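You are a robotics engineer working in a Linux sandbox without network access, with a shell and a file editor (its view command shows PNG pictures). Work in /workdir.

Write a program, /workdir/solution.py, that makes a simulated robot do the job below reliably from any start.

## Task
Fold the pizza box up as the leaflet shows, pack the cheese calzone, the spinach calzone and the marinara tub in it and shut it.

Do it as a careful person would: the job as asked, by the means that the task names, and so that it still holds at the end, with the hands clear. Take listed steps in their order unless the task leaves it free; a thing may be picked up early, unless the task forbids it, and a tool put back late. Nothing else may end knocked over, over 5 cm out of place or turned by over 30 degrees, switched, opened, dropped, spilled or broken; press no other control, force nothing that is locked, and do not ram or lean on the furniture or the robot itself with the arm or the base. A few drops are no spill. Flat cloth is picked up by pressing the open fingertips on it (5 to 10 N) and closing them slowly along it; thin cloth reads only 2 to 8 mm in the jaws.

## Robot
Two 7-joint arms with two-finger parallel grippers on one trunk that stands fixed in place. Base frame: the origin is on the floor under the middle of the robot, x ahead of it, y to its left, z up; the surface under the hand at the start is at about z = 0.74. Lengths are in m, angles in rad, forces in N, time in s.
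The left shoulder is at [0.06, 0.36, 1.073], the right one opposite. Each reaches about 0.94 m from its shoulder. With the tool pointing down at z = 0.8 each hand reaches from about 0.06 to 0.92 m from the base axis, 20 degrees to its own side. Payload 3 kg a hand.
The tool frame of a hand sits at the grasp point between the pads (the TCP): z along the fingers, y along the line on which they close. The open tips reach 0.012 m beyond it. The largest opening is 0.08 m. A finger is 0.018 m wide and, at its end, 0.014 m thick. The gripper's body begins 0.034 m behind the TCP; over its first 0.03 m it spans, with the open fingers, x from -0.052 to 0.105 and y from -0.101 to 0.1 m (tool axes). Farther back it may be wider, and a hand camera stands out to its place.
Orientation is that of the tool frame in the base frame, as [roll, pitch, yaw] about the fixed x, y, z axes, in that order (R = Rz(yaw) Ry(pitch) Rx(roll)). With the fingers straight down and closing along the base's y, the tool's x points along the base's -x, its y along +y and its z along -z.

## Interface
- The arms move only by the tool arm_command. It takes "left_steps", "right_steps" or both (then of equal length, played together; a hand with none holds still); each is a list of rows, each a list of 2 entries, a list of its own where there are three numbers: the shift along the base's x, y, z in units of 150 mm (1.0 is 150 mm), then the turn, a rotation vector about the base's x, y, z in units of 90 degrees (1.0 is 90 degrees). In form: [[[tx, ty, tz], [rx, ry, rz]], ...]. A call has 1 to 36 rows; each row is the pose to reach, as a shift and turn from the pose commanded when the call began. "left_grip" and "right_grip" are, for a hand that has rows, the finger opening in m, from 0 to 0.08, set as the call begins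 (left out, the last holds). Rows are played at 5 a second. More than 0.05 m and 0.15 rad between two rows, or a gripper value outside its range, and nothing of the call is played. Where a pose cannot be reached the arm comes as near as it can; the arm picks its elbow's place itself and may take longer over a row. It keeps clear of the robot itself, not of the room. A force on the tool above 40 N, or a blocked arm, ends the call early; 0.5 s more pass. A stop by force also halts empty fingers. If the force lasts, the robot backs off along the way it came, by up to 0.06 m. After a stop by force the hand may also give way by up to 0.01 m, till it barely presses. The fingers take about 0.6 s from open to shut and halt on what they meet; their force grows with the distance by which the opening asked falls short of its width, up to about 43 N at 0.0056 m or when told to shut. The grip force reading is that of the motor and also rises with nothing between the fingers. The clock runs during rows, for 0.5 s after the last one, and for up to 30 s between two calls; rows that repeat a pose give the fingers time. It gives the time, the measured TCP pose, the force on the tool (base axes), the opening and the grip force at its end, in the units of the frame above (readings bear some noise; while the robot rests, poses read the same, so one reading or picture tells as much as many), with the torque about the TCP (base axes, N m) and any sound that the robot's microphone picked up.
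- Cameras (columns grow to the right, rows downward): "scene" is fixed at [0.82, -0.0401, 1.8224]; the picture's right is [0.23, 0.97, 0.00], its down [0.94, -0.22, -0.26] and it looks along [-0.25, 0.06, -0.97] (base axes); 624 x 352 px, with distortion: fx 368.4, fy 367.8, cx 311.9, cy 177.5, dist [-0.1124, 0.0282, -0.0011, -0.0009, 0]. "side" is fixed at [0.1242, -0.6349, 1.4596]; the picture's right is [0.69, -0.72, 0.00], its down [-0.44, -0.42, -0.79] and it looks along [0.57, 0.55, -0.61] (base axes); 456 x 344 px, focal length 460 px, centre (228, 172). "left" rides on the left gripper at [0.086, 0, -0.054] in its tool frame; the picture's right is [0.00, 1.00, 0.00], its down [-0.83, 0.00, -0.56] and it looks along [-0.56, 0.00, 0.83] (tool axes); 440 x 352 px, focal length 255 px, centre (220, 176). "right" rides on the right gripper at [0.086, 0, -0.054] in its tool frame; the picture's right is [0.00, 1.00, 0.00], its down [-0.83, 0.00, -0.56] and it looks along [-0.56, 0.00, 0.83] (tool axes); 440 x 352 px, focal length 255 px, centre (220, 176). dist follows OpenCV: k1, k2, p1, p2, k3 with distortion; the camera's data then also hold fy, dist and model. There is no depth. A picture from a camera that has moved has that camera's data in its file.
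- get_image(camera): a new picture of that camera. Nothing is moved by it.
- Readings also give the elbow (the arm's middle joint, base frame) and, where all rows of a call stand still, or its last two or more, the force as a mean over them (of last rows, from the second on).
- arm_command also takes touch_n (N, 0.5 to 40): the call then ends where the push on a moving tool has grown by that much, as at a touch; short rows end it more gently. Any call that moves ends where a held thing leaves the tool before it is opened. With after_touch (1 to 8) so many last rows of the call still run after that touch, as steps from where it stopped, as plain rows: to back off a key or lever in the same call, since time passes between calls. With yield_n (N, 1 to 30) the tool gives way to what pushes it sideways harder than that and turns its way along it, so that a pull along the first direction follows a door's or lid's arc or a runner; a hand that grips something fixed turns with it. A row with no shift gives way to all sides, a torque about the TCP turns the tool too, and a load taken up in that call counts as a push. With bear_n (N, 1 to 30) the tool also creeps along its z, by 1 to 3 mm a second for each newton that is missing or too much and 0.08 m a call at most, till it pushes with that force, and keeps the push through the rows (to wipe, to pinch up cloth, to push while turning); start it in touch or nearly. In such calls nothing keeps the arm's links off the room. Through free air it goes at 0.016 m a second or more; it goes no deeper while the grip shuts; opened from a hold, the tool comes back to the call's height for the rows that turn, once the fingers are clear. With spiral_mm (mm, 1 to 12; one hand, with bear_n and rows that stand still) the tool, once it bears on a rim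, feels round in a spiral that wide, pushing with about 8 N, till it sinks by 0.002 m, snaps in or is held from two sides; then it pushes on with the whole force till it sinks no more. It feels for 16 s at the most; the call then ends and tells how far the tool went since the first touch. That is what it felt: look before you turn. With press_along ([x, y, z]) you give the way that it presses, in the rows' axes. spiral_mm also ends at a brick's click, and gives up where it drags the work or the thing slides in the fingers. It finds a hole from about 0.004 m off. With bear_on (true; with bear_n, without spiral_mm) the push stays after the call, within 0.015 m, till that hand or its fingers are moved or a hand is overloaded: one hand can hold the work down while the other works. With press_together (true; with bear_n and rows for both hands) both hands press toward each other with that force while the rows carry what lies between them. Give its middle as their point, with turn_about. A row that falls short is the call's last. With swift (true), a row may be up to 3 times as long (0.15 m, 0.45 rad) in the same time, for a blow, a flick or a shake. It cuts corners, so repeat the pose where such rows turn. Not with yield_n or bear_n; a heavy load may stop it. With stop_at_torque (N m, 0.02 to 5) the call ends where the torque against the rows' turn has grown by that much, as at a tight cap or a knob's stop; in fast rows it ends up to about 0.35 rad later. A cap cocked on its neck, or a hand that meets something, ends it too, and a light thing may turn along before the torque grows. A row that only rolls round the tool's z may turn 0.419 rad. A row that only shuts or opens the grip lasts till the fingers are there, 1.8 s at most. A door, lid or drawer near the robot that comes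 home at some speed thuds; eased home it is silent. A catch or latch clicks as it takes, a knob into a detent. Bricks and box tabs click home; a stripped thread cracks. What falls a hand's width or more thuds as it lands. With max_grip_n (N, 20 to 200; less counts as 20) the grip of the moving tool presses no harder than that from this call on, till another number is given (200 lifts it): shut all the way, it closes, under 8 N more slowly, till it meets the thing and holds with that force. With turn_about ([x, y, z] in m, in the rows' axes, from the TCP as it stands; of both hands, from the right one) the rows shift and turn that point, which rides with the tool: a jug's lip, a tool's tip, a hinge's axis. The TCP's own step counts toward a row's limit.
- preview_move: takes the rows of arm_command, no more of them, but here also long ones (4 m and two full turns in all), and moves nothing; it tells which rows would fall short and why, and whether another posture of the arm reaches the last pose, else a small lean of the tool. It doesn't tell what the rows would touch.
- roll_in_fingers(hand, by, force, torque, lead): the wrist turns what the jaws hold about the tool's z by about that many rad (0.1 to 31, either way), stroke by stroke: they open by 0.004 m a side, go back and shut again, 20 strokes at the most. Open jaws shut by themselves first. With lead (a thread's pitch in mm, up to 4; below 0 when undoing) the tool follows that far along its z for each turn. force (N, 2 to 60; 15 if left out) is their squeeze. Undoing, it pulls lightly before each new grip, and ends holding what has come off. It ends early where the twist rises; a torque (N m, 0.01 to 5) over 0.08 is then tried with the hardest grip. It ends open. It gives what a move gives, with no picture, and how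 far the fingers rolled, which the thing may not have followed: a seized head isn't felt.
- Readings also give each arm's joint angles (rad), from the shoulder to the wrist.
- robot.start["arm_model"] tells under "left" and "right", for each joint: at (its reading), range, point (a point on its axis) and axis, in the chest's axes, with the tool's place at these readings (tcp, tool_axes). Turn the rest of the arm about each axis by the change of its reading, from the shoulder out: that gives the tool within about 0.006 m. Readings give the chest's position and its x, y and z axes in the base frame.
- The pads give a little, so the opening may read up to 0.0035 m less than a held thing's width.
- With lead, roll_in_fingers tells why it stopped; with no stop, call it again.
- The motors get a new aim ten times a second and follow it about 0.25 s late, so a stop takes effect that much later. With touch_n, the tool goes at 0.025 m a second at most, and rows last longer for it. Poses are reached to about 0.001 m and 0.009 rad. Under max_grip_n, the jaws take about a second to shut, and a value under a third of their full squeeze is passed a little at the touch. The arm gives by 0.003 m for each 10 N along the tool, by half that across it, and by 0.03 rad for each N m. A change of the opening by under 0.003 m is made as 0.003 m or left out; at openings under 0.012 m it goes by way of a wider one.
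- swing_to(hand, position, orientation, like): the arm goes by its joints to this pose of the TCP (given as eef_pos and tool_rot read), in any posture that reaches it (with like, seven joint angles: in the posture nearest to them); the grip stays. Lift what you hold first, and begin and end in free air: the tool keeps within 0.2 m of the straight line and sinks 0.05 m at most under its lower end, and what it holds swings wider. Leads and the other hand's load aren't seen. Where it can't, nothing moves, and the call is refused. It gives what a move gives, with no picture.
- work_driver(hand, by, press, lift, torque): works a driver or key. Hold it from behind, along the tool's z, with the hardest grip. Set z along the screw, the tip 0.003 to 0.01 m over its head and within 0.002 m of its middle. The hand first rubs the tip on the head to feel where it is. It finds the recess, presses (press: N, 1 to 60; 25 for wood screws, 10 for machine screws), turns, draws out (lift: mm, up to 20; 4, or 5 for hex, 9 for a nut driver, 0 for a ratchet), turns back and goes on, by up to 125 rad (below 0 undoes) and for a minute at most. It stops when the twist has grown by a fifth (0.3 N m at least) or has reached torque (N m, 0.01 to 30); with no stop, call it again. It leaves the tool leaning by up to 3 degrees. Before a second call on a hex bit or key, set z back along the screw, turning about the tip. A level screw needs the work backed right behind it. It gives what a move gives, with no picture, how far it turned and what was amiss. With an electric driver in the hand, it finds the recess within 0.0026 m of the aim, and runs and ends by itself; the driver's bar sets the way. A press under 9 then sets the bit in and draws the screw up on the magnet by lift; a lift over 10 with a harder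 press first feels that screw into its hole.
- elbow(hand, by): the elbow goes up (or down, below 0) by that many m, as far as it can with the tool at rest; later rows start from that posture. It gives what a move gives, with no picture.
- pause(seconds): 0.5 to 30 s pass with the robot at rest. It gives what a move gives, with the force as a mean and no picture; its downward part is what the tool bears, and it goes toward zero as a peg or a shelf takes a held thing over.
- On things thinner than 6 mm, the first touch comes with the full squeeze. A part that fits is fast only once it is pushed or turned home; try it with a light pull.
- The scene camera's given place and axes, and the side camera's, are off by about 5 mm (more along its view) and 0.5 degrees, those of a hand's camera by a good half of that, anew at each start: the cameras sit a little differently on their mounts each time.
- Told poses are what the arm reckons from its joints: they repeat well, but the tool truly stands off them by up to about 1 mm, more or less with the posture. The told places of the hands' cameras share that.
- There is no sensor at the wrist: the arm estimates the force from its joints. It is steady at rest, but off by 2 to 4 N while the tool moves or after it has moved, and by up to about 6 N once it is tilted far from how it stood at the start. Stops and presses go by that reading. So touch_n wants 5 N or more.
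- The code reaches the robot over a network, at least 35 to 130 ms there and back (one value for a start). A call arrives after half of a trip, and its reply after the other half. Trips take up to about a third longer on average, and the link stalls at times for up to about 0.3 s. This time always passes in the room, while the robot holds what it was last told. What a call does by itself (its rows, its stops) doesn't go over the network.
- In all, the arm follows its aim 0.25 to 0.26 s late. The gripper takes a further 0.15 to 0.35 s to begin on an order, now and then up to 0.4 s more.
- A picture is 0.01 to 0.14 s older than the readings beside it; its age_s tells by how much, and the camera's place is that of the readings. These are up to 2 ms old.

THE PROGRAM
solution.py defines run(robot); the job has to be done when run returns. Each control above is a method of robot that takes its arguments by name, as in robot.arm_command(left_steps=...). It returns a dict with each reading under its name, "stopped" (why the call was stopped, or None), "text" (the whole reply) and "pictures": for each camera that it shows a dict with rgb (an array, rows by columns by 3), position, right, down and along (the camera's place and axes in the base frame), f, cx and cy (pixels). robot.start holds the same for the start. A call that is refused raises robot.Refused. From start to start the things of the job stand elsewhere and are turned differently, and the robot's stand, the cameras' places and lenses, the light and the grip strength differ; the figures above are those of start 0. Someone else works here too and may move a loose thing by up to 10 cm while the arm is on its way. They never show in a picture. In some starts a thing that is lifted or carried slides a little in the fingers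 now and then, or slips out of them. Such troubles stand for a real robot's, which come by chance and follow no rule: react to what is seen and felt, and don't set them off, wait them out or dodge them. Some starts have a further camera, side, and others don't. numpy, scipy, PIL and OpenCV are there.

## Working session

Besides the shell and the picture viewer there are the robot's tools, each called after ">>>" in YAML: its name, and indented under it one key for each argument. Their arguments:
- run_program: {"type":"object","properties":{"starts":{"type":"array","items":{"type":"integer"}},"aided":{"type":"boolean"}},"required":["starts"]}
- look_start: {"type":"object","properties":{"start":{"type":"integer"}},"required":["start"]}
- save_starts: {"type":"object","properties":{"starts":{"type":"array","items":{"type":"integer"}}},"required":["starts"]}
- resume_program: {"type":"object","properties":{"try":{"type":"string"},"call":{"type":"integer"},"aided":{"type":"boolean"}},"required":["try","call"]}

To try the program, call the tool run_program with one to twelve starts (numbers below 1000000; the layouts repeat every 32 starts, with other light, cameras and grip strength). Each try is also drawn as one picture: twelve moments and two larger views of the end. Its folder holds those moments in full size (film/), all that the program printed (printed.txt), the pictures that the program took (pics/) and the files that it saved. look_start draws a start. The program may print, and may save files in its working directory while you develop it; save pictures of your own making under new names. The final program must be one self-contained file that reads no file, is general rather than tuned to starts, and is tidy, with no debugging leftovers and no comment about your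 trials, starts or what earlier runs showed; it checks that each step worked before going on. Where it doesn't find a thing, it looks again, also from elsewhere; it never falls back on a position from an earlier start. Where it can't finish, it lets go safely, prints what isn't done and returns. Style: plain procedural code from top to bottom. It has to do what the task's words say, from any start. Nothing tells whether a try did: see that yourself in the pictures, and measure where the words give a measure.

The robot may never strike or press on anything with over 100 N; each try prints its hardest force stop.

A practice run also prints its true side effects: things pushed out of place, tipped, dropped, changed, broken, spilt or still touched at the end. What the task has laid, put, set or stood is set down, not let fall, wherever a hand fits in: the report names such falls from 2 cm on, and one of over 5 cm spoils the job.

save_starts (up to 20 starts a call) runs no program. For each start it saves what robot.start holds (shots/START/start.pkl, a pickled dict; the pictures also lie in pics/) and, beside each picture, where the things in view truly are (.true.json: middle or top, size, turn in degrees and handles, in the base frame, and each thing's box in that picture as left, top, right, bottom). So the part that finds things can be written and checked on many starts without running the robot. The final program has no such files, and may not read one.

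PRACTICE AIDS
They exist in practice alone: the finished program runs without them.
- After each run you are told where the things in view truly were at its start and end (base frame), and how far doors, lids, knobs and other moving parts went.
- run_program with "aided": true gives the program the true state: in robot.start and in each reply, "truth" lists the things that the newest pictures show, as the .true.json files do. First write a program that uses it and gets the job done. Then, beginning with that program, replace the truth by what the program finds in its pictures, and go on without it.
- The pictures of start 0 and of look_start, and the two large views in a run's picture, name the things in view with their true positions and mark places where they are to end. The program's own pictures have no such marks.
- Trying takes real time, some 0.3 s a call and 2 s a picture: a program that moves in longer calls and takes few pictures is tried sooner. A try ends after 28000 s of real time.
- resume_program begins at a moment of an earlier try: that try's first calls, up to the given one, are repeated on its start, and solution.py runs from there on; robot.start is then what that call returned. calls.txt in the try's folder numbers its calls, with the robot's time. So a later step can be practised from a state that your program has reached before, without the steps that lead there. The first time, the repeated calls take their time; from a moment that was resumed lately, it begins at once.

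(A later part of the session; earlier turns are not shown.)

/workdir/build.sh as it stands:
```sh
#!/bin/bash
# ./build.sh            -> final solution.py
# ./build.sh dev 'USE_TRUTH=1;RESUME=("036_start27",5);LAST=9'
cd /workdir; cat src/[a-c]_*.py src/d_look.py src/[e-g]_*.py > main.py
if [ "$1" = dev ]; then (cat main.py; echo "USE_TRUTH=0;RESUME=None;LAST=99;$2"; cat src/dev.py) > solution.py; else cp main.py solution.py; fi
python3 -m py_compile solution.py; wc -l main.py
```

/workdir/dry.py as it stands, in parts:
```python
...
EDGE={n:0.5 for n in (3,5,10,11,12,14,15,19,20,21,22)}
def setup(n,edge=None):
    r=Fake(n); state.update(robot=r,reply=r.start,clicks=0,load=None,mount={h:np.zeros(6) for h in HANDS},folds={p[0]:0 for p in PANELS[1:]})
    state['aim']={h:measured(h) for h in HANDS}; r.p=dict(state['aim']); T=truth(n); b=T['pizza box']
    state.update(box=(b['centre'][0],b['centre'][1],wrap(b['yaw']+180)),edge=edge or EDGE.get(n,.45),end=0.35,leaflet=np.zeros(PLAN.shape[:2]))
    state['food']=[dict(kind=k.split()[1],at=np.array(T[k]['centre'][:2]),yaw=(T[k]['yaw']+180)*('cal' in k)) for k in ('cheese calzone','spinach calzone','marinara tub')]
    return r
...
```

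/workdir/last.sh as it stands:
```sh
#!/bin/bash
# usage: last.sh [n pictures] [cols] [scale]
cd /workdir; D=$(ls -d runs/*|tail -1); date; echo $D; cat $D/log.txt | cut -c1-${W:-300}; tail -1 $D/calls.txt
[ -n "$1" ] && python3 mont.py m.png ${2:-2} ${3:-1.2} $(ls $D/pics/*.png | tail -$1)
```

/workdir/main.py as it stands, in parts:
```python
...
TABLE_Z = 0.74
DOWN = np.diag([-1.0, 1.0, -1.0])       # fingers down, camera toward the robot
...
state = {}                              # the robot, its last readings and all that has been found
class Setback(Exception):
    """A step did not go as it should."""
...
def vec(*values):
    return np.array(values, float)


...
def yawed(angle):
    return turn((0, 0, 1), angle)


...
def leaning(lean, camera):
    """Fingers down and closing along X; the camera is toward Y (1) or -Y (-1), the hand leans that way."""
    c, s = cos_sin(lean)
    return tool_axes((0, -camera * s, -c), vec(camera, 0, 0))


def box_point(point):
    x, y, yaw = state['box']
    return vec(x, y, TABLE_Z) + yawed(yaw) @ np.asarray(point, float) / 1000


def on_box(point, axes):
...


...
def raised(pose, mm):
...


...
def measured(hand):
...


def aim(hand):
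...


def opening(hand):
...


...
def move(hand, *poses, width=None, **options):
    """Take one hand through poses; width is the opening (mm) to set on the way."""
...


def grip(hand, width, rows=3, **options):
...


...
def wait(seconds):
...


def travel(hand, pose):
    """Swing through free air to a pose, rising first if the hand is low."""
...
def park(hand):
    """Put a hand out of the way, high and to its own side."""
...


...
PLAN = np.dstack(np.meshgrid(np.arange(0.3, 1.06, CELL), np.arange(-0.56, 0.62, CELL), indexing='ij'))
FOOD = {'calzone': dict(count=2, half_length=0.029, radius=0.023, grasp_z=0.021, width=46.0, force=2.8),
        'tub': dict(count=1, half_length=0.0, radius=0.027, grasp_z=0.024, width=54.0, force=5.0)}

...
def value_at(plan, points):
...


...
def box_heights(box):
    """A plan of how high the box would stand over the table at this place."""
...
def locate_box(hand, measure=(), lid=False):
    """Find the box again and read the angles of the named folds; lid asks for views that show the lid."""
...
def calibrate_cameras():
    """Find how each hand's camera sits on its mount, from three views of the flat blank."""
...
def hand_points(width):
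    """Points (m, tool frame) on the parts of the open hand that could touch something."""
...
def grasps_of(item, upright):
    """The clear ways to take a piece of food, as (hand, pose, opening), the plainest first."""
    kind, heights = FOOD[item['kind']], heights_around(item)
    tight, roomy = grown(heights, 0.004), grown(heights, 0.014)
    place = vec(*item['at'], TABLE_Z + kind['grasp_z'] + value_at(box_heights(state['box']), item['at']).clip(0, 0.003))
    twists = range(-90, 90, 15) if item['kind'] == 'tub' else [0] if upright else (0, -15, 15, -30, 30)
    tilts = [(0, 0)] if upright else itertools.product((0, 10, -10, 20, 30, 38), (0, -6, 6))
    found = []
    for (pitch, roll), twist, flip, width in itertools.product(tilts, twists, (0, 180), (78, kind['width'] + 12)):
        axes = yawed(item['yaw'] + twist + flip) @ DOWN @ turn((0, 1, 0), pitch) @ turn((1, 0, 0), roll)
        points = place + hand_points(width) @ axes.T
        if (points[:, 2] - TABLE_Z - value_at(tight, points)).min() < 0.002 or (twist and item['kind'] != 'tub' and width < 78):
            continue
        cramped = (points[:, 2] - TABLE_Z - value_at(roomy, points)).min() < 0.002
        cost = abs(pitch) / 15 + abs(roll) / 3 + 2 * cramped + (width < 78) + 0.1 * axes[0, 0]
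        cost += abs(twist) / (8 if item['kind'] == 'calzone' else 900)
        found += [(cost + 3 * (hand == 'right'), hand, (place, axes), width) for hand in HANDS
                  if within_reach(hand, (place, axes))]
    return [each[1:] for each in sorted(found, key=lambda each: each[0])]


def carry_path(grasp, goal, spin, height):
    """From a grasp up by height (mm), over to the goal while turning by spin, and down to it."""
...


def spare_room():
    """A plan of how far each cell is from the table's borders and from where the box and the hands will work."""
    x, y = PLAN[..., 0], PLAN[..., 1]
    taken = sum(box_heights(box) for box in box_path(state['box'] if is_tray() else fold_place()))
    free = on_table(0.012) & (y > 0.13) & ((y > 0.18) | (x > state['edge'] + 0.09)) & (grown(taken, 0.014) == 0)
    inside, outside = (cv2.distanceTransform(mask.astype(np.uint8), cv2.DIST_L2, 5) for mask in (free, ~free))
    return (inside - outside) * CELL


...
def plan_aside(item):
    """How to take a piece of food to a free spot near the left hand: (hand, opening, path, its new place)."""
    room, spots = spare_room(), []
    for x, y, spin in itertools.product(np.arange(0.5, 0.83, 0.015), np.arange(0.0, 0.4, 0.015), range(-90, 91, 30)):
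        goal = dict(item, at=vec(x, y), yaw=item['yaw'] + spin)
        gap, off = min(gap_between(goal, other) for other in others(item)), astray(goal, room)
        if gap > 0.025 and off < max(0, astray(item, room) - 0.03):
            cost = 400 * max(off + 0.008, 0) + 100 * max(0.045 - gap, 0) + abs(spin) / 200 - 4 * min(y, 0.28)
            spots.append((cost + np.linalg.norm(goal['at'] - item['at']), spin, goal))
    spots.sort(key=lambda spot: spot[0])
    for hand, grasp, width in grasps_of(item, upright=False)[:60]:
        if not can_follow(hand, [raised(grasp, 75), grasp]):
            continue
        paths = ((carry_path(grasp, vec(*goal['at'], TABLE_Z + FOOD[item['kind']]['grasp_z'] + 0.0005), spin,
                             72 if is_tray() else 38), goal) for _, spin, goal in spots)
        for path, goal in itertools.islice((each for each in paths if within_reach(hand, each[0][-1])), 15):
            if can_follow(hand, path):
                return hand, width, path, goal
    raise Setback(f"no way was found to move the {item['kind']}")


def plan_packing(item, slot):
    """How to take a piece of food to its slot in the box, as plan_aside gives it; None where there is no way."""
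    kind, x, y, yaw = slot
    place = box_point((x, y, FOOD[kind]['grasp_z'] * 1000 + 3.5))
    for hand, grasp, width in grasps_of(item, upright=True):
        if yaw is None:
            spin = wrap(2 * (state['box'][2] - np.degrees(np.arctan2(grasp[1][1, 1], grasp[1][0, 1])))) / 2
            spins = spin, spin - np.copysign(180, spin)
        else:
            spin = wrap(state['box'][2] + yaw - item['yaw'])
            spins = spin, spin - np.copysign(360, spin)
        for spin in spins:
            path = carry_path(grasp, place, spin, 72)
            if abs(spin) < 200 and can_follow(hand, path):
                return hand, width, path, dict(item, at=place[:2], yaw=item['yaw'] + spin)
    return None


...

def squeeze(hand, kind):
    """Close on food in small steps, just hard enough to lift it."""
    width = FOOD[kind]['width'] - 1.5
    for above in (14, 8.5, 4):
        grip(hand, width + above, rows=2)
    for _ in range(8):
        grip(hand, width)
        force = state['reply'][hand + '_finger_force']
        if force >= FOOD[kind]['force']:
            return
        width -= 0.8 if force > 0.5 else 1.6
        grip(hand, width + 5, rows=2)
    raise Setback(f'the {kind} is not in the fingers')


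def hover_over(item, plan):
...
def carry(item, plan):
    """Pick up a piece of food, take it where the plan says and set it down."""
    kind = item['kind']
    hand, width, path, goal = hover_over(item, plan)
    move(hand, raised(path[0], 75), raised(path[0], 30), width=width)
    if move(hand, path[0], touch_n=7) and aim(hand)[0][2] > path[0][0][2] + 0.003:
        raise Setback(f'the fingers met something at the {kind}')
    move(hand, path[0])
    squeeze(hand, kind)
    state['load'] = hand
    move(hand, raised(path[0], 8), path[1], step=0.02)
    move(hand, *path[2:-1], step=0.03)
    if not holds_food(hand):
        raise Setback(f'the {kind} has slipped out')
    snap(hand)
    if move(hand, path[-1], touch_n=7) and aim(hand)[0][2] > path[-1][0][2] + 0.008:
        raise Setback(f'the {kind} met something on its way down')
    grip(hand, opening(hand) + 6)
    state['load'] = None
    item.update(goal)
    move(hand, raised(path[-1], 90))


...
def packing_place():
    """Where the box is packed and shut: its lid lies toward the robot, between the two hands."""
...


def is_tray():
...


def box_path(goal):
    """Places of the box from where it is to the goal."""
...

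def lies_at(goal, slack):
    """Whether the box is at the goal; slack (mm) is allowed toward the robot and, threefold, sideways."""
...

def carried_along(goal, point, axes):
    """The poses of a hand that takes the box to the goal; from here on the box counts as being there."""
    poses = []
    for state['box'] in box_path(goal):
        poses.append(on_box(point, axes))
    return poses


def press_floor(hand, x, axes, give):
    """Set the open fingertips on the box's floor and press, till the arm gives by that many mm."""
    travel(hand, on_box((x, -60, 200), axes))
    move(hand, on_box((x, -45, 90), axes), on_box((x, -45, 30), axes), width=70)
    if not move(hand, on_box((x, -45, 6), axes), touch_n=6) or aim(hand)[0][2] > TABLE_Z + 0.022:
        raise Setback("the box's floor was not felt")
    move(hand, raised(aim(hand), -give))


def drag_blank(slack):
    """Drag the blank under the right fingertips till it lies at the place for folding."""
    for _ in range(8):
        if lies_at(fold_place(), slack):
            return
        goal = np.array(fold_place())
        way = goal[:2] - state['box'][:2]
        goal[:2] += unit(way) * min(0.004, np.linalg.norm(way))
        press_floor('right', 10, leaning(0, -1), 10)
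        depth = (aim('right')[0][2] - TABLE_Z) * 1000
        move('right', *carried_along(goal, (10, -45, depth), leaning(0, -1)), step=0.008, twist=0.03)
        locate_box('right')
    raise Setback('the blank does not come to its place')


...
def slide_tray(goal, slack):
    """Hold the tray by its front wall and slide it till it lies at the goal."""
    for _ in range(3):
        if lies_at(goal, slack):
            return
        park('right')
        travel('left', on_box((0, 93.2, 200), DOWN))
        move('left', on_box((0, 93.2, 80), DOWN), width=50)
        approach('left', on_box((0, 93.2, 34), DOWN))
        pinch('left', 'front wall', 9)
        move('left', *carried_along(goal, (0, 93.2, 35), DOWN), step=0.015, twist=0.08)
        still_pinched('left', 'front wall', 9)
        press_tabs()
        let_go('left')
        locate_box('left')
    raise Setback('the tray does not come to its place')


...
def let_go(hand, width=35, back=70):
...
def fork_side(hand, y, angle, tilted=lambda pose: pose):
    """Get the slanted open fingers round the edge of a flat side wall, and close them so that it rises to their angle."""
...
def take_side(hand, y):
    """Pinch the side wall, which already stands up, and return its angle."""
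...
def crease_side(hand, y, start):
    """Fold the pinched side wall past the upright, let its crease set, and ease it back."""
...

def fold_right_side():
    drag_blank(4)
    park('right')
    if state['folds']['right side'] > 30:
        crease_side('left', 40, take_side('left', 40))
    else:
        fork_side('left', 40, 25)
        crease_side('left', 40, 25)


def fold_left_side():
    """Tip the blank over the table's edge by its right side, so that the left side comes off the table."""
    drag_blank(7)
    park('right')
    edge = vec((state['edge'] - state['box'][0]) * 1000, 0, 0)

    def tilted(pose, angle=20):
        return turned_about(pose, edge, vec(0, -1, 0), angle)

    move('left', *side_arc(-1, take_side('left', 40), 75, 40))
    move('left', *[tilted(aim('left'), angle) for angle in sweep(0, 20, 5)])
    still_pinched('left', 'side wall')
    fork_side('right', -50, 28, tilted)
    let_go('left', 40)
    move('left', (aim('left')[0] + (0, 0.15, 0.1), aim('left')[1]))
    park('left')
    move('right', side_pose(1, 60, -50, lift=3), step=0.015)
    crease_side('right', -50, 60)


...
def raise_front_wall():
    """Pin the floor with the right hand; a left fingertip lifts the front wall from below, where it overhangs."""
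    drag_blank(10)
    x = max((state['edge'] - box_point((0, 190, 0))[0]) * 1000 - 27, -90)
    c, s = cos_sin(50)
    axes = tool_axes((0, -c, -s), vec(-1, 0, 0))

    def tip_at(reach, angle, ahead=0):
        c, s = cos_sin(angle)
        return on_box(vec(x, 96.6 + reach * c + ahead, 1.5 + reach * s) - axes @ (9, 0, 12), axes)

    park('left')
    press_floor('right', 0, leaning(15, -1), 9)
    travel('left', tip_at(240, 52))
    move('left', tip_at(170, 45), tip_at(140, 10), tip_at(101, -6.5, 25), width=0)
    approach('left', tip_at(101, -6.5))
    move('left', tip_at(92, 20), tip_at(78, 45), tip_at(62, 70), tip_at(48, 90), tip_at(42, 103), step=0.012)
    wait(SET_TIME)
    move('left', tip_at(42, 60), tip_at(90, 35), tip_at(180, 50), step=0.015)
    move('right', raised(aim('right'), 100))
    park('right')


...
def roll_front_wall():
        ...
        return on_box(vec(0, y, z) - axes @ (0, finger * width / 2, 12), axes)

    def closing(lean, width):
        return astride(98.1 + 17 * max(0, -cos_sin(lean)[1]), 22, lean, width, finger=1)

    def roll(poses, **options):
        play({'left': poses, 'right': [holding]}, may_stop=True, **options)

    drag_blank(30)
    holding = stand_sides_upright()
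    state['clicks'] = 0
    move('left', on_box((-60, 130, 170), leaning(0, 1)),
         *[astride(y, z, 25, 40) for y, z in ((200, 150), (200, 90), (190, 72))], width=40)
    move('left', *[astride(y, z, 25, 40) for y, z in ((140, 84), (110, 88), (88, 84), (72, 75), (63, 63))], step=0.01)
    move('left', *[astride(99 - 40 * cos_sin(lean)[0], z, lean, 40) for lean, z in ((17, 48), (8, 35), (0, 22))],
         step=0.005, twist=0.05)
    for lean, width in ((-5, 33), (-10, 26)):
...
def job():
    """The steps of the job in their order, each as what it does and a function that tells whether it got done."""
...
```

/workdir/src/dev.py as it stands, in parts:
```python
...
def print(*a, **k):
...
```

>>> run_program:
  starts: [7]
  aided: true

```text
start 7: the program ran to its end; ended at 160 s after 130 calls; force stops 1, the hardest at 40 N; side effects: none; picture: runs/037_start7/film.png
truly, at the start (base frame, m): pizza box middle [0.619, -0.188, 0.741], turned -159.0 degrees; cheese calzone middle [0.552, 0.143, 0.753], turned -21.0 degrees; pizza box inside top [0.62, -0.189, 0.743], turned -159.0 degrees; spinach calzone middle [0.533, 0.038, 0.753], turned 169.0 degrees; marinara tub middle [0.733, 0.069, 0.754], turned 145.0 degrees; pizza box inner wall middle [0.554, -0.017, 0.742], turned to -0.0 degrees (shut 90.0, open 0.0); pizza box wall top middle [0.565, -0.045, 0.742], turned to -0.0 degrees (shut 90.0, open 0.0); pizza box right side middle [0.509, -0.23, 0.741], turned to 0.0 degrees (shut 90.0, open 0.0); pizza box right back ear middle [0.552, -0.344, 0.741], turned to 0.0 degrees (shut 90.0, open 0.0); pizza box front wall middle [0.575, -0.073, 0.742], turned to 0.0 degrees (shut 90.0, open 0.0); pizza box right front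 ear middle [0.465, -0.115, 0.742], turned to 0.0 degrees (shut 90.0, open 0.0); pizza box left front ear middle [0.686, -0.031, 0.741], turned to -0.0 degrees (shut 90.0, open 0.0); pizza box back wall middle [0.663, -0.303, 0.741], turned to -0.0 degrees (shut 90.0, open 0.0); pizza box right lid wing middle [0.605, -0.455, 0.741], turned to 0.0 degrees (shut 90.0, open 0.0); pizza box lid middle [0.705, -0.413, 0.741], turned to 0.0 degrees (shut 90.0, open 0.0); pizza box left side middle [0.73, -0.146, 0.741], turned to 0.0 degrees (shut 90.0, open 0.0)
truly, at the end (base frame, m): pizza box middle [0.612, -0.249, 0.741], turned -153.0 degrees; cheese calzone middle [0.552, 0.143, 0.753], turned -21.0 degrees; pizza box inside top [0.613, -0.25, 0.743], turned -153.0 degrees; spinach calzone middle [0.529, 0.043, 0.753], turned 171.0 degrees; marinara tub middle [0.733, 0.069, 0.754], turned 146.0 degrees; pizza box back wall middle [0.669, -0.358, 0.742], turned to 0.0 degrees (shut 90.0, open 0.0); pizza box right back ear middle [0.564, -0.412, 0.742], turned to 0.1 degrees (shut 90.0, open 0.0); pizza box left back ear middle [0.773, -0.303, 0.742], turned to 0.1 degrees (shut 90.0, open 0.0); pizza box right side middle [0.507, -0.304, 0.742], turned to 0.2 degrees (shut 90.0, open 0.0); pizza box left side middle [0.717, -0.194, 0.742], turned to 0.2 degrees (shut 90.0, open 0.0); pizza box lid middle [0.723, -0.463, 0.742], turned to -0.0 degrees (shut 90.0, open 0.0); pizza box right lid wing middle [0.629, -0.516, 0.742], turned to 0.0 degrees (shut 90.0, open 0.0); pizza box front wall middle [0.555, -0.14, 0.742], turned to 0.0 degrees (shut 90.0, open 0.0); pizza box left lid wing middle [0.821, -0.416, 0.742], turned to 0.0 degrees (shut 90.0, open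 0.0); pizza box right front ear middle [0.451, -0.195, 0.742], turned to 0.0 degrees (shut 90.0, open 0.0); pizza box wall top middle [0.541, -0.113, 0.742], turned to 0.0 degrees (shut 90.0, open 0.0)
truly, parts that move: pizza box inner wall turns from 90 (shut) to 0 (open) degrees: -0 at the start, -0 to -0 on the way, 0 at the end; pizza box wall top turns from 90 (shut) to 0 (open) degrees: -0 at the start, -0 to -0 on the way, 0 at the end; pizza box right side turns from 90 (shut) to 0 (open) degrees: 0 at the start, 0 to 0.2 on the way, 0.2 at the end; pizza box right back ear turns from 90 (shut) to 0 (open) degrees: 0 at the start, 0 to 0.1 on the way, 0.1 at the end; pizza box front wall turns from 90 (shut) to 0 (open) degrees: 0 at the start, 0 to 0.1 on the way, 0 at the end; pizza box right front ear turns from 90 (shut) to 0 (open) degrees: 0 at the start, 0 to 0 on the way, 0 at the end; pizza box left front ear turns from 90 (shut) to 0 (open) degrees: -0 at the start, -0 to -0 on the way, 0 at the end; pizza box back wall turns from 90 (shut) to 0 (open) degrees: -0 at the start, -0 to 0.1 on the way, 0 at the end
```

```bash
cd /workdir && W=210 ./last.sh | grep -v -E 'SW|travel'
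```

```text
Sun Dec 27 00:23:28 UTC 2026
runs/037_start7
BOX (619.6 -189.7 21.0)
[4] run:1592<<module>:74  L(197.9 201.7 24.1) F(-1.0 -0.1 -0.4) op79.9/0.1
[5] run:1594<<module>:74  L(197.8 201.9 23.4) F(-0.9 0.2 -0.2) op62.9/0.0
[6] run:1594<<module>:74  L(197.8 201.9 23.4) F(-0.7 0.3 -0.3) op57.1/0.1
[7] run:1594<<module>:74  L(197.8 201.9 23.4) F(-0.7 0.3 -0.2) op53.0/0.2
marinara tub 1.0 53.0 0.2
[9] run:1596<<module>:74  L(197.9 201.8 36.1) F(-0.1 -1.3 -0.5) op53.0/0.1
[10] run:1596<<module>:74  L(198.3 201.6 23.9) F(-0.2 0.2 -0.3) op53.0/0.1
[11] run:1594<<module>:74  L(198.2 201.7 23.8) F(-0.3 0.2 -0.4) op62.9/0.0
[12] run:1594<<module>:74  L(198.2 201.7 23.8) F(-0.2 0.3 -0.5) op57.1/0.0
[13] run:1594<<module>:74  L(198.2 201.7 23.8) F(-0.5 0.3 -0.5) op52.8/3.3
marinara tub 1.5 52.8 3.1
[15] run:1596<<module>:74  L(198.0 201.8 35.4) F(0.4 -1.4 -0.8) op52.8/2.6
[16] run:1596<<module>:74  L(198.4 201.6 23.6) F(0.8 0.2 0.1) op52.8/2.9
[17] run:1594<<module>:74  L(198.3 201.7 23.3) F(0.6 0.3 0.0) op62.6/0.0
[18] run:1594<<module>:74  L(198.3 201.7 23.4) F(0.6 0.3 0.1) op56.6/0.1
[19] run:1594<<module>:74  L(198.3 201.7 23.3) F(0.4 0.2 0.1) op52.8/1.3
marinara tub 1.5 52.8 0.6
[21] run:1596<<module>:74  L(197.9 201.9 35.2) F(-1.6 -0.5 -1.1) op52.8/0.8
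[22] run:1596<<module>:74  L(198.4 201.5 24.1) F(0.1 0.6 -0.6) op52.8/1.5
[23] run:1594<<module>:74  L(198.4 201.6 23.9) F(-0.1 0.5 -0.1) op62.9/0.0
[24] run:1594<<module>:74  L(198.4 201.6 23.9) F(-0.0 0.4 -0.2) op56.9/0.0
[25] run:1594<<module>:74  L(198.3 201.5 23.9) F(-0.0 0.4 -0.2) op51.6/40.1 stopped in row 1 (left hand): the held thing left the tool; the commanded pose is now the measured one
marinara tub 2.0 51.6 40.2
[27] run:1596<<module>:74  L(198.0 200.7 35.9) F(0.0 0.6 -1.3) op51.6/40.4
[28] run:1596<<module>:74  L(199.0 201.2 24.5) F(0.1 -0.7 0.0) op51.6/40.6
[29] run:1597<<module>:74  L(198.5 201.2 24.1) F(0.5 -0.4 0.3) op69.6/0.0
[30] run:1597<<module>:74  L(198.5 201.0 123.8) F(0.2 -0.4 0.3) op69.6/0.1
[33] run:1592<<module>:74  L(0.5 243.7 16.5) F(0.5 -0.4 0.0) op77.8/0.1
[34] run:1594<<module>:74  L(0.3 243.8 16.5) F(0.3 -0.7 0.4) op54.7/0.0
[35] run:1594<<module>:74  L(0.3 243.8 16.5) F(0.2 -0.8 0.3) op48.7/0.1
[36] run:1594<<module>:74  L(0.3 243.8 16.5) F(0.3 -0.9 0.2) op45.1/2.4
spinach calzone 1.0 45.1 2.2
[38] run:1596<<module>:74  L(1.1 243.8 28.7) F(-0.1 -1.0 -0.4) op45.1/1.6
[39] run:1596<<module>:74  L(0.9 243.3 17.0) F(-0.9 -0.3 -1.7) op45.1/1.6
[40] run:1594<<module>:74  L(1.0 243.3 16.9) F(-0.5 -0.1 -0.9) op55.2/0.1
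[41] run:1594<<module>:74  L(1.0 243.3 16.9) F(-0.4 0.0 -0.9) op49.2/0.2
[42] run:1594<<module>:74  L(0.9 243.3 16.9) F(-0.4 -0.0 -1.0) op44.9/3.0
spinach calzone 1.5 44.900000000000006 3.3
[44] run:1596<<module>:74  L(0.9 243.9 28.4) F(-1.2 0.1 -1.0) op44.9/3.0
[45] run:1596<<module>:74  L(0.2 243.4 17.2) F(-0.9 0.2 0.2) op44.9/2.8
[46] run:1594<<module>:74  L(0.6 243.6 16.6) F(-1.3 -0.4 0.2) op55.0/0.0
[47] run:1594<<module>:74  L(0.6 243.6 16.6) F(-1.1 -0.4 0.1) op49.0/0.0
[48] run:1594<<module>:74  L(0.6 243.6 16.6) F(-1.2 0.0 0.2) op44.2/5.9
spinach calzone 1.5 44.2 6.2
[50] run:1596<<module>:74  L(1.4 243.8 28.6) F(-0.8 0.5 -2.0) op44.2/5.8
[51] run:1596<<module>:74  L(0.5 243.3 16.7) F(-0.8 0.1 -0.2) op44.2/5.8
[52] run:1594<<module>:74  L(0.4 243.4 16.5) F(-0.8 -0.0 0.4) op55.0/0.2
[53] run:1594<<module>:74  L(0.4 243.4 16.5) F(-0.9 0.0 0.5) op49.0/0.0
[54] run:1594<<module>:74  L(0.4 243.5 16.5) F(-0.9 0.0 0.7) op44.9/3.4
spinach calzone 2.0 44.900000000000006 2.9
[56] run:1596<<module>:74  L(0.3 244.2 28.7) F(-0.8 -0.8 -1.3) op44.9/3.2
[57] run:1596<<module>:74  L(0.5 243.7 16.7) F(-0.6 0.2 -0.2) op44.6/3.5
[58] run:1597<<module>:74  L(0.6 243.8 16.5) F(-0.7 0.4 0.7) op69.8/0.1
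[59] run:1597<<module>:74  L(1.1 243.8 116.9) F(-1.0 -0.4 -0.3) op69.8/0.1
[62] run:1592<<module>:74  L(56.2 335.7 16.8) F(-0.7 0.8 -0.4) op77.8/0.0
[63] run:1594<<module>:74  L(56.0 335.4 17.0) F(-0.2 -0.0 -0.7) op54.7/0.0
[64] run:1594<<module>:74  L(56.0 335.4 17.0) F(-0.3 0.1 -0.8) op48.7/0.0
[65] run:1594<<module>:74  L(55.9 335.4 16.9) F(-0.4 0.0 -0.7) op45.6/4.7
cheese calzone 1.0 45.6 3.9
[67] run:1596<<module>:74  L(55.5 335.4 28.3) F(-0.6 -0.3 -1.6) op45.6/4.3
[68] run:1596<<module>:74  L(55.7 334.9 17.0) F(-0.0 -1.5 -0.7) op45.6/4.3
[69] run:1594<<module>:74  L(55.7 335.0 16.7) F(-0.4 -0.9 -0.1) op54.7/0.1
[70] run:1594<<module>:74  L(55.7 335.1 16.7) F(-0.5 -0.8 -0.2) op48.7/0.2
[71] run:1594<<module>:74  L(55.7 335.0 16.7) F(-0.3 -1.0 -0.2) op45.1/16.2
cheese calzone 1.5 45.6 5.7
[73] run:1596<<module>:74  L(55.8 335.2 28.8) F(-0.2 0.2 -1.3) op45.6/5.3
[74] run:1596<<module>:74  L(55.8 334.8 17.2) F(-0.4 -0.0 0.7) op45.6/5.9
[75] run:1594<<module>:74  L(56.0 334.9 17.0) F(-0.5 0.1 0.5) op55.7/0.1
[76] run:1594<<module>:74  L(55.9 334.9 17.0) F(-0.4 -0.0 0.4) op48.5/0.1
[77] run:1594<<module>:74  L(55.9 335.0 17.0) F(-0.4 0.0 0.5) op45.6/4.6
cheese calzone 1.5 45.6 4.7
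[79] run:1596<<module>:74  L(56.0 335.1 29.0) F(0.2 0.2 -2.1) op45.6/4.9
[80] run:1596<<module>:74  L(55.5 335.1 17.4) F(-0.1 -1.0 -0.3) op45.6/5.3
[81] run:1594<<module>:74  L(55.6 335.2 17.0) F(0.5 -0.7 0.1) op54.7/0.0
[82] run:1594<<module>:74  L(55.5 335.3 16.9) F(0.5 -0.7 0.1) op48.7/0.1
[83] run:1594<<module>:74  L(55.5 335.3 16.9) F(0.4 -0.7 0.1) op45.6/7.3
cheese calzone 2.0 45.6 8.1
[85] run:1596<<module>:74  L(55.7 335.4 28.9) F(-0.1 1.0 -0.7) op45.6/7.3
[86] run:1596<<module>:74  L(55.7 335.1 17.4) F(-0.9 0.0 0.3) op45.6/7.6
[87] run:1597<<module>:74  L(55.6 335.1 17.1) F(-0.9 0.0 0.9) op70.6/0.0
[88] run:1597<<module>:74  L(55.8 335.5 116.7) F(-0.0 0.2 0.0) op70.6/0.0
BOX (619.6 -189.7 21.0)
[93] run:1600<<module>:74  R(0.0 -45.2 25.1) F(-0.1 1.3 -0.9) op79.9/0.1
[94] run:1600<<module>:74  R(-0.1 -44.9 15.2) F(-0.8 0.6 1.0) op79.9/0.1 stopped in row 1 (right hand): the force on the tool changed by as much as was asked; the commanded pose now lies on the row's lin
[95] run:1602<<module>:74  R(-0.1 -44.8 15.1) F(-4.6 1.1 9.5) op79.9/0.0
ean force: [-4.62, -0.54, 9.25] | right_ft_torque: [-0.12, -0.17, 0.04] | right_opening: 0.0799 | right_finger_force: 0.0 | right_joint angles: [0.328, 0.668, -0.099, 2.021, 0.14, 0.459, -0.246] | right_elbow: 
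WANT (-0.06, 0) 10 10
[96] run:1605<<module>:74  R(3.5 -46.8 15.0) F(4.0 -1.6 11.5) op79.9/0.0
[97] run:1606<<module>:74  R(-0.3 -45.1 158.1) F(-0.0 0.1 -1.9) op79.9/0.0
BOX (591.7 -189.7 22.0)
[101] run:1600<<module>:74  R(-0.3 -44.3 25.1) F(-2.7 -0.5 0.0) op79.9/0.1
[102] run:1600<<module>:74  R(-1.1 -44.7 15.1) F(-2.8 0.2 -1.0) op79.9/0.0 stopped in row 1 (right hand): the force on the tool changed by as much as was asked; the commanded pose now lies on the row's lin
[103] run:1602<<module>:74  R(0.0 -44.8 15.1) F(-5.0 -0.1 9.1) op79.9/0.0
 [-5.65, -2.08, 9.36] | right_ft_torque: [0.02, -0.24, -0.03] | right_opening: 0.0799 | right_finger_force: 0.0 | right_joint angles: [0.016, 0.628, 0.188, 2.119, -0.269, 0.417, -1.536] | right_elbow: [0.311, -
WANT (0.0, -0.06) 10 10
[104] run:1605<<module>:74  R(3.0 -43.5 15.2) F(1.1 6.9 12.3) op79.9/0.1
[105] run:1606<<module>:74  R(0.3 -45.3 159.0) F(-0.3 -0.6 -2.8) op79.9/0.0
BOX (601.8 -232.6 25.0)
[109] run:1600<<module>:74  R(-1.0 -45.0 24.4) F(-2.0 -0.5 -1.2) op79.9/0.0
[110] run:1600<<module>:74  R(-0.9 -45.6 15.3) F(-1.9 -0.5 -1.9) op79.9/0.0 stopped in row 1 (right hand): the force on the tool changed by as much as was asked; the commanded pose now lies on the row's lin
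[111] run:1602<<module>:74  R(-0.4 -45.6 15.0) F(-4.6 -0.1 9.1) op79.9/0.0
 [-4.77, -2.36, 9.17] | right_ft_torque: [0.06, -0.17, -0.13] | right_opening: 0.0799 | right_finger_force: 0.0 | right_joint angles: [0.248, 0.625, -0.084, 2.114, 0.127, 0.403, -0.375] | right_elbow: [0.305, -
WANT (0, 0) 12 10
[112] run:1605<<module>:74  R(0.5 -45.1 15.2) F(-5.4 2.5 10.6) op79.9/0.1
[113] run:1606<<module>:74  R(0.4 -43.9 159.0) F(1.0 1.3 -3.0) op79.9/0.0
BOX (606.8 -231.6 26.0)
[117] run:1600<<module>:74  R(0.6 -45.0 25.1) F(-0.3 -0.2 -3.1) op79.9/0.0
[118] run:1600<<module>:74  R(0.3 -45.1 15.2) F(-1.1 -0.5 -1.5) op79.9/0.2 stopped in row 1 (right hand): the force on the tool changed by as much as was asked; the commanded pose now lies on the row's lin
[119] run:1602<<module>:74  R(0.6 -45.1 15.0) F(-8.0 1.1 19.9) op79.9/0.0
orce: [-7.14, -2.32, 17.25] | right_ft_torque: [0.0, -0.09, 0.01] | right_opening: 0.0799 | right_finger_force: 0.0 | right_joint angles: [0.257, 0.639, -0.093, 2.086, 0.138, 0.421, -0.398] | right_elbow: [0.30
WANT (0, 0.06) -12 20
[120] run:1605<<module>:74  R(-1.9 -95.9 15.1) F(-0.4 0.3 0.7) op79.9/0.0 stopped in row 5 (right hand): the force on the tool passed its limit at 40 N (the readings are from after the stop); the commande
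[121] run:1606<<module>:74  R(-3.0 -96.5 164.0) F(-1.6 -0.0 -2.9) op79.9/0.0
BOX (608.8 -226.6 25.0)
[125] run:1600<<module>:74  R(-0.8 -45.4 24.7) F(-1.0 0.2 -2.4) op79.9/0.1
[126] run:1600<<module>:74  R(-0.7 -45.1 15.1) F(-0.5 1.5 -1.1) op79.9/0.1 stopped in row 1 (right hand): the force on the tool changed by as much as was asked; the commanded pose now lies on the row's lin
[127] run:1602<<module>:74  R(-0.5 -45.1 15.0) F(-3.5 2.0 5.8) op79.9/0.0
t_ft_torque: [-0.06, -0.28, 0.02] | right_opening: 0.0799 | right_finger_force: 0.0 | right_joint angles: [0.278, 0.641, -0.105, 2.08, 0.15, 0.429, -0.384] | right_elbow: [0.3071, -0.2978, 1.2768] | right joint
WANT (0, -0.06) 20 6
[128] run:1605<<module>:74  R(1.0 -44.7 15.1) F(-1.3 3.3 6.7) op79.7/0.1
[129] run:1606<<module>:74  R(0.0 -45.4 162.8) F(0.3 0.8 -3.1) op79.9/0.0
BOX (612.8 -250.6 27.0)
130 159.7 s get_image
```

```bash
cd /workdir
cat > sub.py <<'E'
def sub(f,a,b):
    f='src/'+f+'.py'; s=open(f).read(); assert s.count(a)==1,(f,a,s.count(a)); open(f,'w').write(s.replace(a,b))
def subdef(f,name,new):
    import re
    f='src/'+f+'.py'; s=open(f).read(); m=re.search(r'^def '+name+r'\(.*?(?=^\S|\Z)',s,re.S|re.M) 
    m=re.search(r'^def '+name+r'\(.*?\n(?=\n\n\S|\Z)',s,re.S|re.M); assert m,name
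    s=s[:m.start()]+(new.strip('\n')+'\n' if new.strip() else '')+s[m.end()+(0 if new.strip() else 2):]; open(f,'w').write(s)
E
python3 - <<'E'
from sub import *
subdef('f_fold','fold_place','''
def fork_spot():
    """The Y at which the flat right side is taken: toward the end of it that lies nearer to the robot."""
    return 40 if state['box'][2] > -8 else -60


def edge_place():
    """Where the flat blank, turned as it lies, has its right side over the table's edge so that a finger gets under it."""
    hinge = box_point((-91.5, fork_spot(), 0))
    return state['box'][0] + state['edge'] - 0.018 - hinge[0], -0.15, state['box'][2]


def fold_place():
    """Where the tray is folded: square to the table's edge, with a corner of the front wall over it."""
    return state['edge'] + 0.05, -0.15, 0
''')
subdef('f_fold','carried_along','''
def shift_box(hand, goal, **options):
    """Move the hand so that the box, which it holds, comes to the goal; from here on the box counts as being there."""
    (place, axes), back = aim(hand), yawed(-state['box'][2])
    point, poses = back @ (place - box_point((0, 0, 0))) * 1000, []
    for state['box'] in box_path(goal):
        poses.append(on_box(point, back @ axes))
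    move(hand, *poses, **options)
''')
subdef('f_fold','press_floor','''
def touch_floor(axes):
    """Set the open fingertips of the right hand on the box's floor."""
    park('left')
    travel('right', on_box((0, -60, 200), axes))
    move('right', on_box((0, -45, 90), axes), on_box((0, -45, 30), axes), width=70)
    if not move('right', on_box((0, -45, 6), axes), touch_n=6) or aim('right')[0][2] > TABLE_Z + 0.022:
        raise Setback("the box's floor was not felt")
''')
subdef('f_fold','drag_blank','''
def drag_blank():
    """Drag the flat blank to the table's edge under the right fingertips, which slip on it in part."""
    for _ in range(10):
        if lies_at(edge_place(), 11):
            return
        touch_floor(DOWN)
        move('right', *[aim('right')] * 4, bear_n=12)
        shift_box('right', edge_place(), step=0.008, bear_n=12, may_stop=True)
        state['aim']['right'] = measured('right')
        locate_box('right')
    raise Setback("the blank does not come to the table's edge")


def slide_blank(slack):
    """Hold the blank by its raised right side and slide it till it lies at the place for folding."""
    for _ in range(4):
        if lies_at(fold_place(), slack):
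            return
        park('right')
        take_side('left', 0)
        shift_box('left', fold_place(), step=0.015, twist=0.06)
        let_go('left', 40)
        locate_box('left', ['right side'])
    raise Setback('the blank does not come to its place')
''')
sub('f_fold',"move('left', *carried_along(goal, (0, 93.2, 35), DOWN), step=0.015, twist=0.08)","move('left', on_box((0, 93.2, 35), DOWN))\n        shift_box('left', goal, step=0.015, twist=0.08)")
subdef('f_fold','fold_right_side','''
def fold_right_side():
    if state['folds']['right side'] > 30:
        park('right')
        crease_side('left', 0, take_side('left', 0))
    else:
        drag_blank()
        park('right')
        fork_side('left', fork_spot(), 25)
        crease_side('left', fork_spot(), 25)
''')
sub('f_fold',"drag_blank(7)","slide_blank(5)")
sub('f_fold',"drag_blank(10)","slide_blank(8)")
sub('f_fold',"drag_blank(30)","slide_blank(30)")
sub('f_fold',"""    park('left')
    press_floor('right', 0, leaning(15, -1), 9)
""","""    touch_floor(leaning(15, -1))
    move('right', raised(aim('right'), -9))
""")
sub('e_food',"else fold_place()))","else edge_place()))")
sub('c_table',"grasp_z=0.021, width=46.0, force=2.8","grasp_z=0.0165, width=46.0, force=2.5")
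sub('c_table',"width=54.0, force=5.0","width=53.5, force=2.5")
subdef('e_food','squeeze','''
def squeeze(hand, kind):
    """Close on food in small steps, just hard enough to lift it."""
    width = FOOD[kind]['width'] - 1.6
    grip(hand, width + 11, rows=1, max_grip_n=20)
    for _ in range(8):
        grip(hand, width + 5, rows=1)
        grip(hand, width, rows=1)
        wait(0.5)
        force = state['reply'][hand + '_finger_force']
        if force >= FOOD[kind]['force']:
            return
        width -= 0.7 if force > 0.5 else 1.4
    raise Setback(f'the {kind} is not in the fingers')
''')
sub('e_food',"    grip(hand, opening(hand) + 6)\n","    grip(hand, opening(hand) + 6, max_grip_n=200)\n")
sub('e_food',"""    place = vec(*item['at'], TABLE_Z + kind['grasp_z'] + value_at(box_heights(state['box']), item['at']).clip(0, 0.003))
""","""    ground = vec(*item['at'], TABLE_Z + value_at(box_heights(state['box']), item['at']).clip(0, 0.003))
""")
sub('e_food',"""        points = place + hand_points(width) @ axes.T
""","""        points = hand_points(width) @ axes.T
        place = ground + (0, 0, max(kind['grasp_z'], 0.003 - points[:, 2].min()))
        points += place
""")
sub('e_food',"place = box_point((x, y, FOOD[kind]['grasp_z'] * 1000 + 3.5))","place = box_point((x, y, max(FOOD[kind]['grasp_z'] * 1000 + 3.5, 22)))")
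sub('e_food',"""        paths = ((carry_path(grasp, vec(*goal['at'], TABLE_Z + FOOD[item['kind']]['grasp_z'] + 0.0005), spin,
                             72 if is_tray() else 38), goal) for _, spin, goal in spots)""","""        paths = ((carry_path(grasp, vec(*goal['at'], grasp[0][2]), spin, 66 if is_tray() else 38), goal)
                 for _, spin, goal in spots)""")
sub('e_food',"path = carry_path(grasp, place, spin, 72)","path = carry_path(grasp, place, spin, 66)")
E
./build.sh dev; cat > dry2.py <<'E'
exec(open('dry.py').read().split("if __name__")[0])
from multiprocessing import Pool
def one(a):
    n,e=a; r=setup(n,e); out=[]
    import io,contextlib
    with contextlib.redirect_stdout(io.StringIO()) as f:
        try:
            calibrate_cameras()
        except Setback as x: out.append(str(x))
        for i,(what,step) in list(enumerate(job()))[1:]:
            if i not in STEPS: 
                if i==11: state['folds'].update({'front wall':90,'left side':89,'right side':89,'wall top':86,'inner wall':93,'back wall':35,'lid flap':60,'left lid wing':55,'right lid wing':55,'left front ear':90,'right front ear':90,'left back ear':84,'right back ear':84}); state['box']=packing_place()
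                continue
            ok=step(); w={k:float(v) for k,v in r.warn.items() if v<0.1}
            if w or not ok: out.append(f'{i} {ok} {w}')
            r.warn={}
            if not ok: break
    return n,e,r.calls,out,set(f.getvalue().split('\n'))
STEPS=(1,2,3,12,13,14,15)
if __name__=='__main__':
    with Pool() as p:
        for x in p.imap(one,[(n,EDGE.get(n,.45)) for n in range(32)]): print(*x,flush=True)
E
nproc; time OMP_NUM_THREADS=1 python3 dry2.py
```

```text
1525 main.py
2
0 0.45 137 [] {''}
1 0.45 172 ["2 True {('fork_side:1102', 'left'): 0.072, ('fork_side:1103', 'left'): 0.048, ('fork_side:1104', 'left'): 0.055, ('fork_side:1105', 'left'): 0.055, ('fork_side:1106', 'left'): 0.055, ('pinch:233', 'left'): 0.056}"] {''}
2 0.45 187 [] {''}
3 0.5 172 [] {''}
4 0.45 189 ["1 True {('park:265', 'right'): 0.099}"] {''}
5 0.5 172 [] {''}
6 0.45 172 ["1 True {('carry:899', 'left'): -0.036, ('carry:903', 'left'): -0.025, ('carry:905', 'left'): -0.026, ('carry:908', 'left'): -0.043, ('table_view:638', 'left'): -0.046}"] {''}
7 0.45 187 [] {''}
8 0.45 172 [] {''}
9 0.45 172 [] {''}
10 0.5 187 [] {''}
11 0.5 172 [] {''}
12 0.5 175 [] {''}
13 0.45 187 [] {''}
14 0.5 172 [] {''}
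15 0.5 189 [] {''}
16 0.45 172 [] {''}
17 0.45 157 [] {''}
18 0.45 172 [] {''}
19 0.5 187 [] {''}
20 0.5 157 [] {''}
21 0.5 187 [] {''}
22 0.5 157 [] {''}
23 0.45 187 [] {''}
24 0.45 187 [] {''}
25 0.45 187 [] {''}
26 0.45 175 [] {''}
27 0.45 187 [] {''}
28 0.45 172 [] {''}
29 0.45 172 [] {''}
30 0.45 172 [] {''}
31 0.45 175 [] {''}
real	1m7.139s
user	2m9.452s
sys	0m0.496s
```

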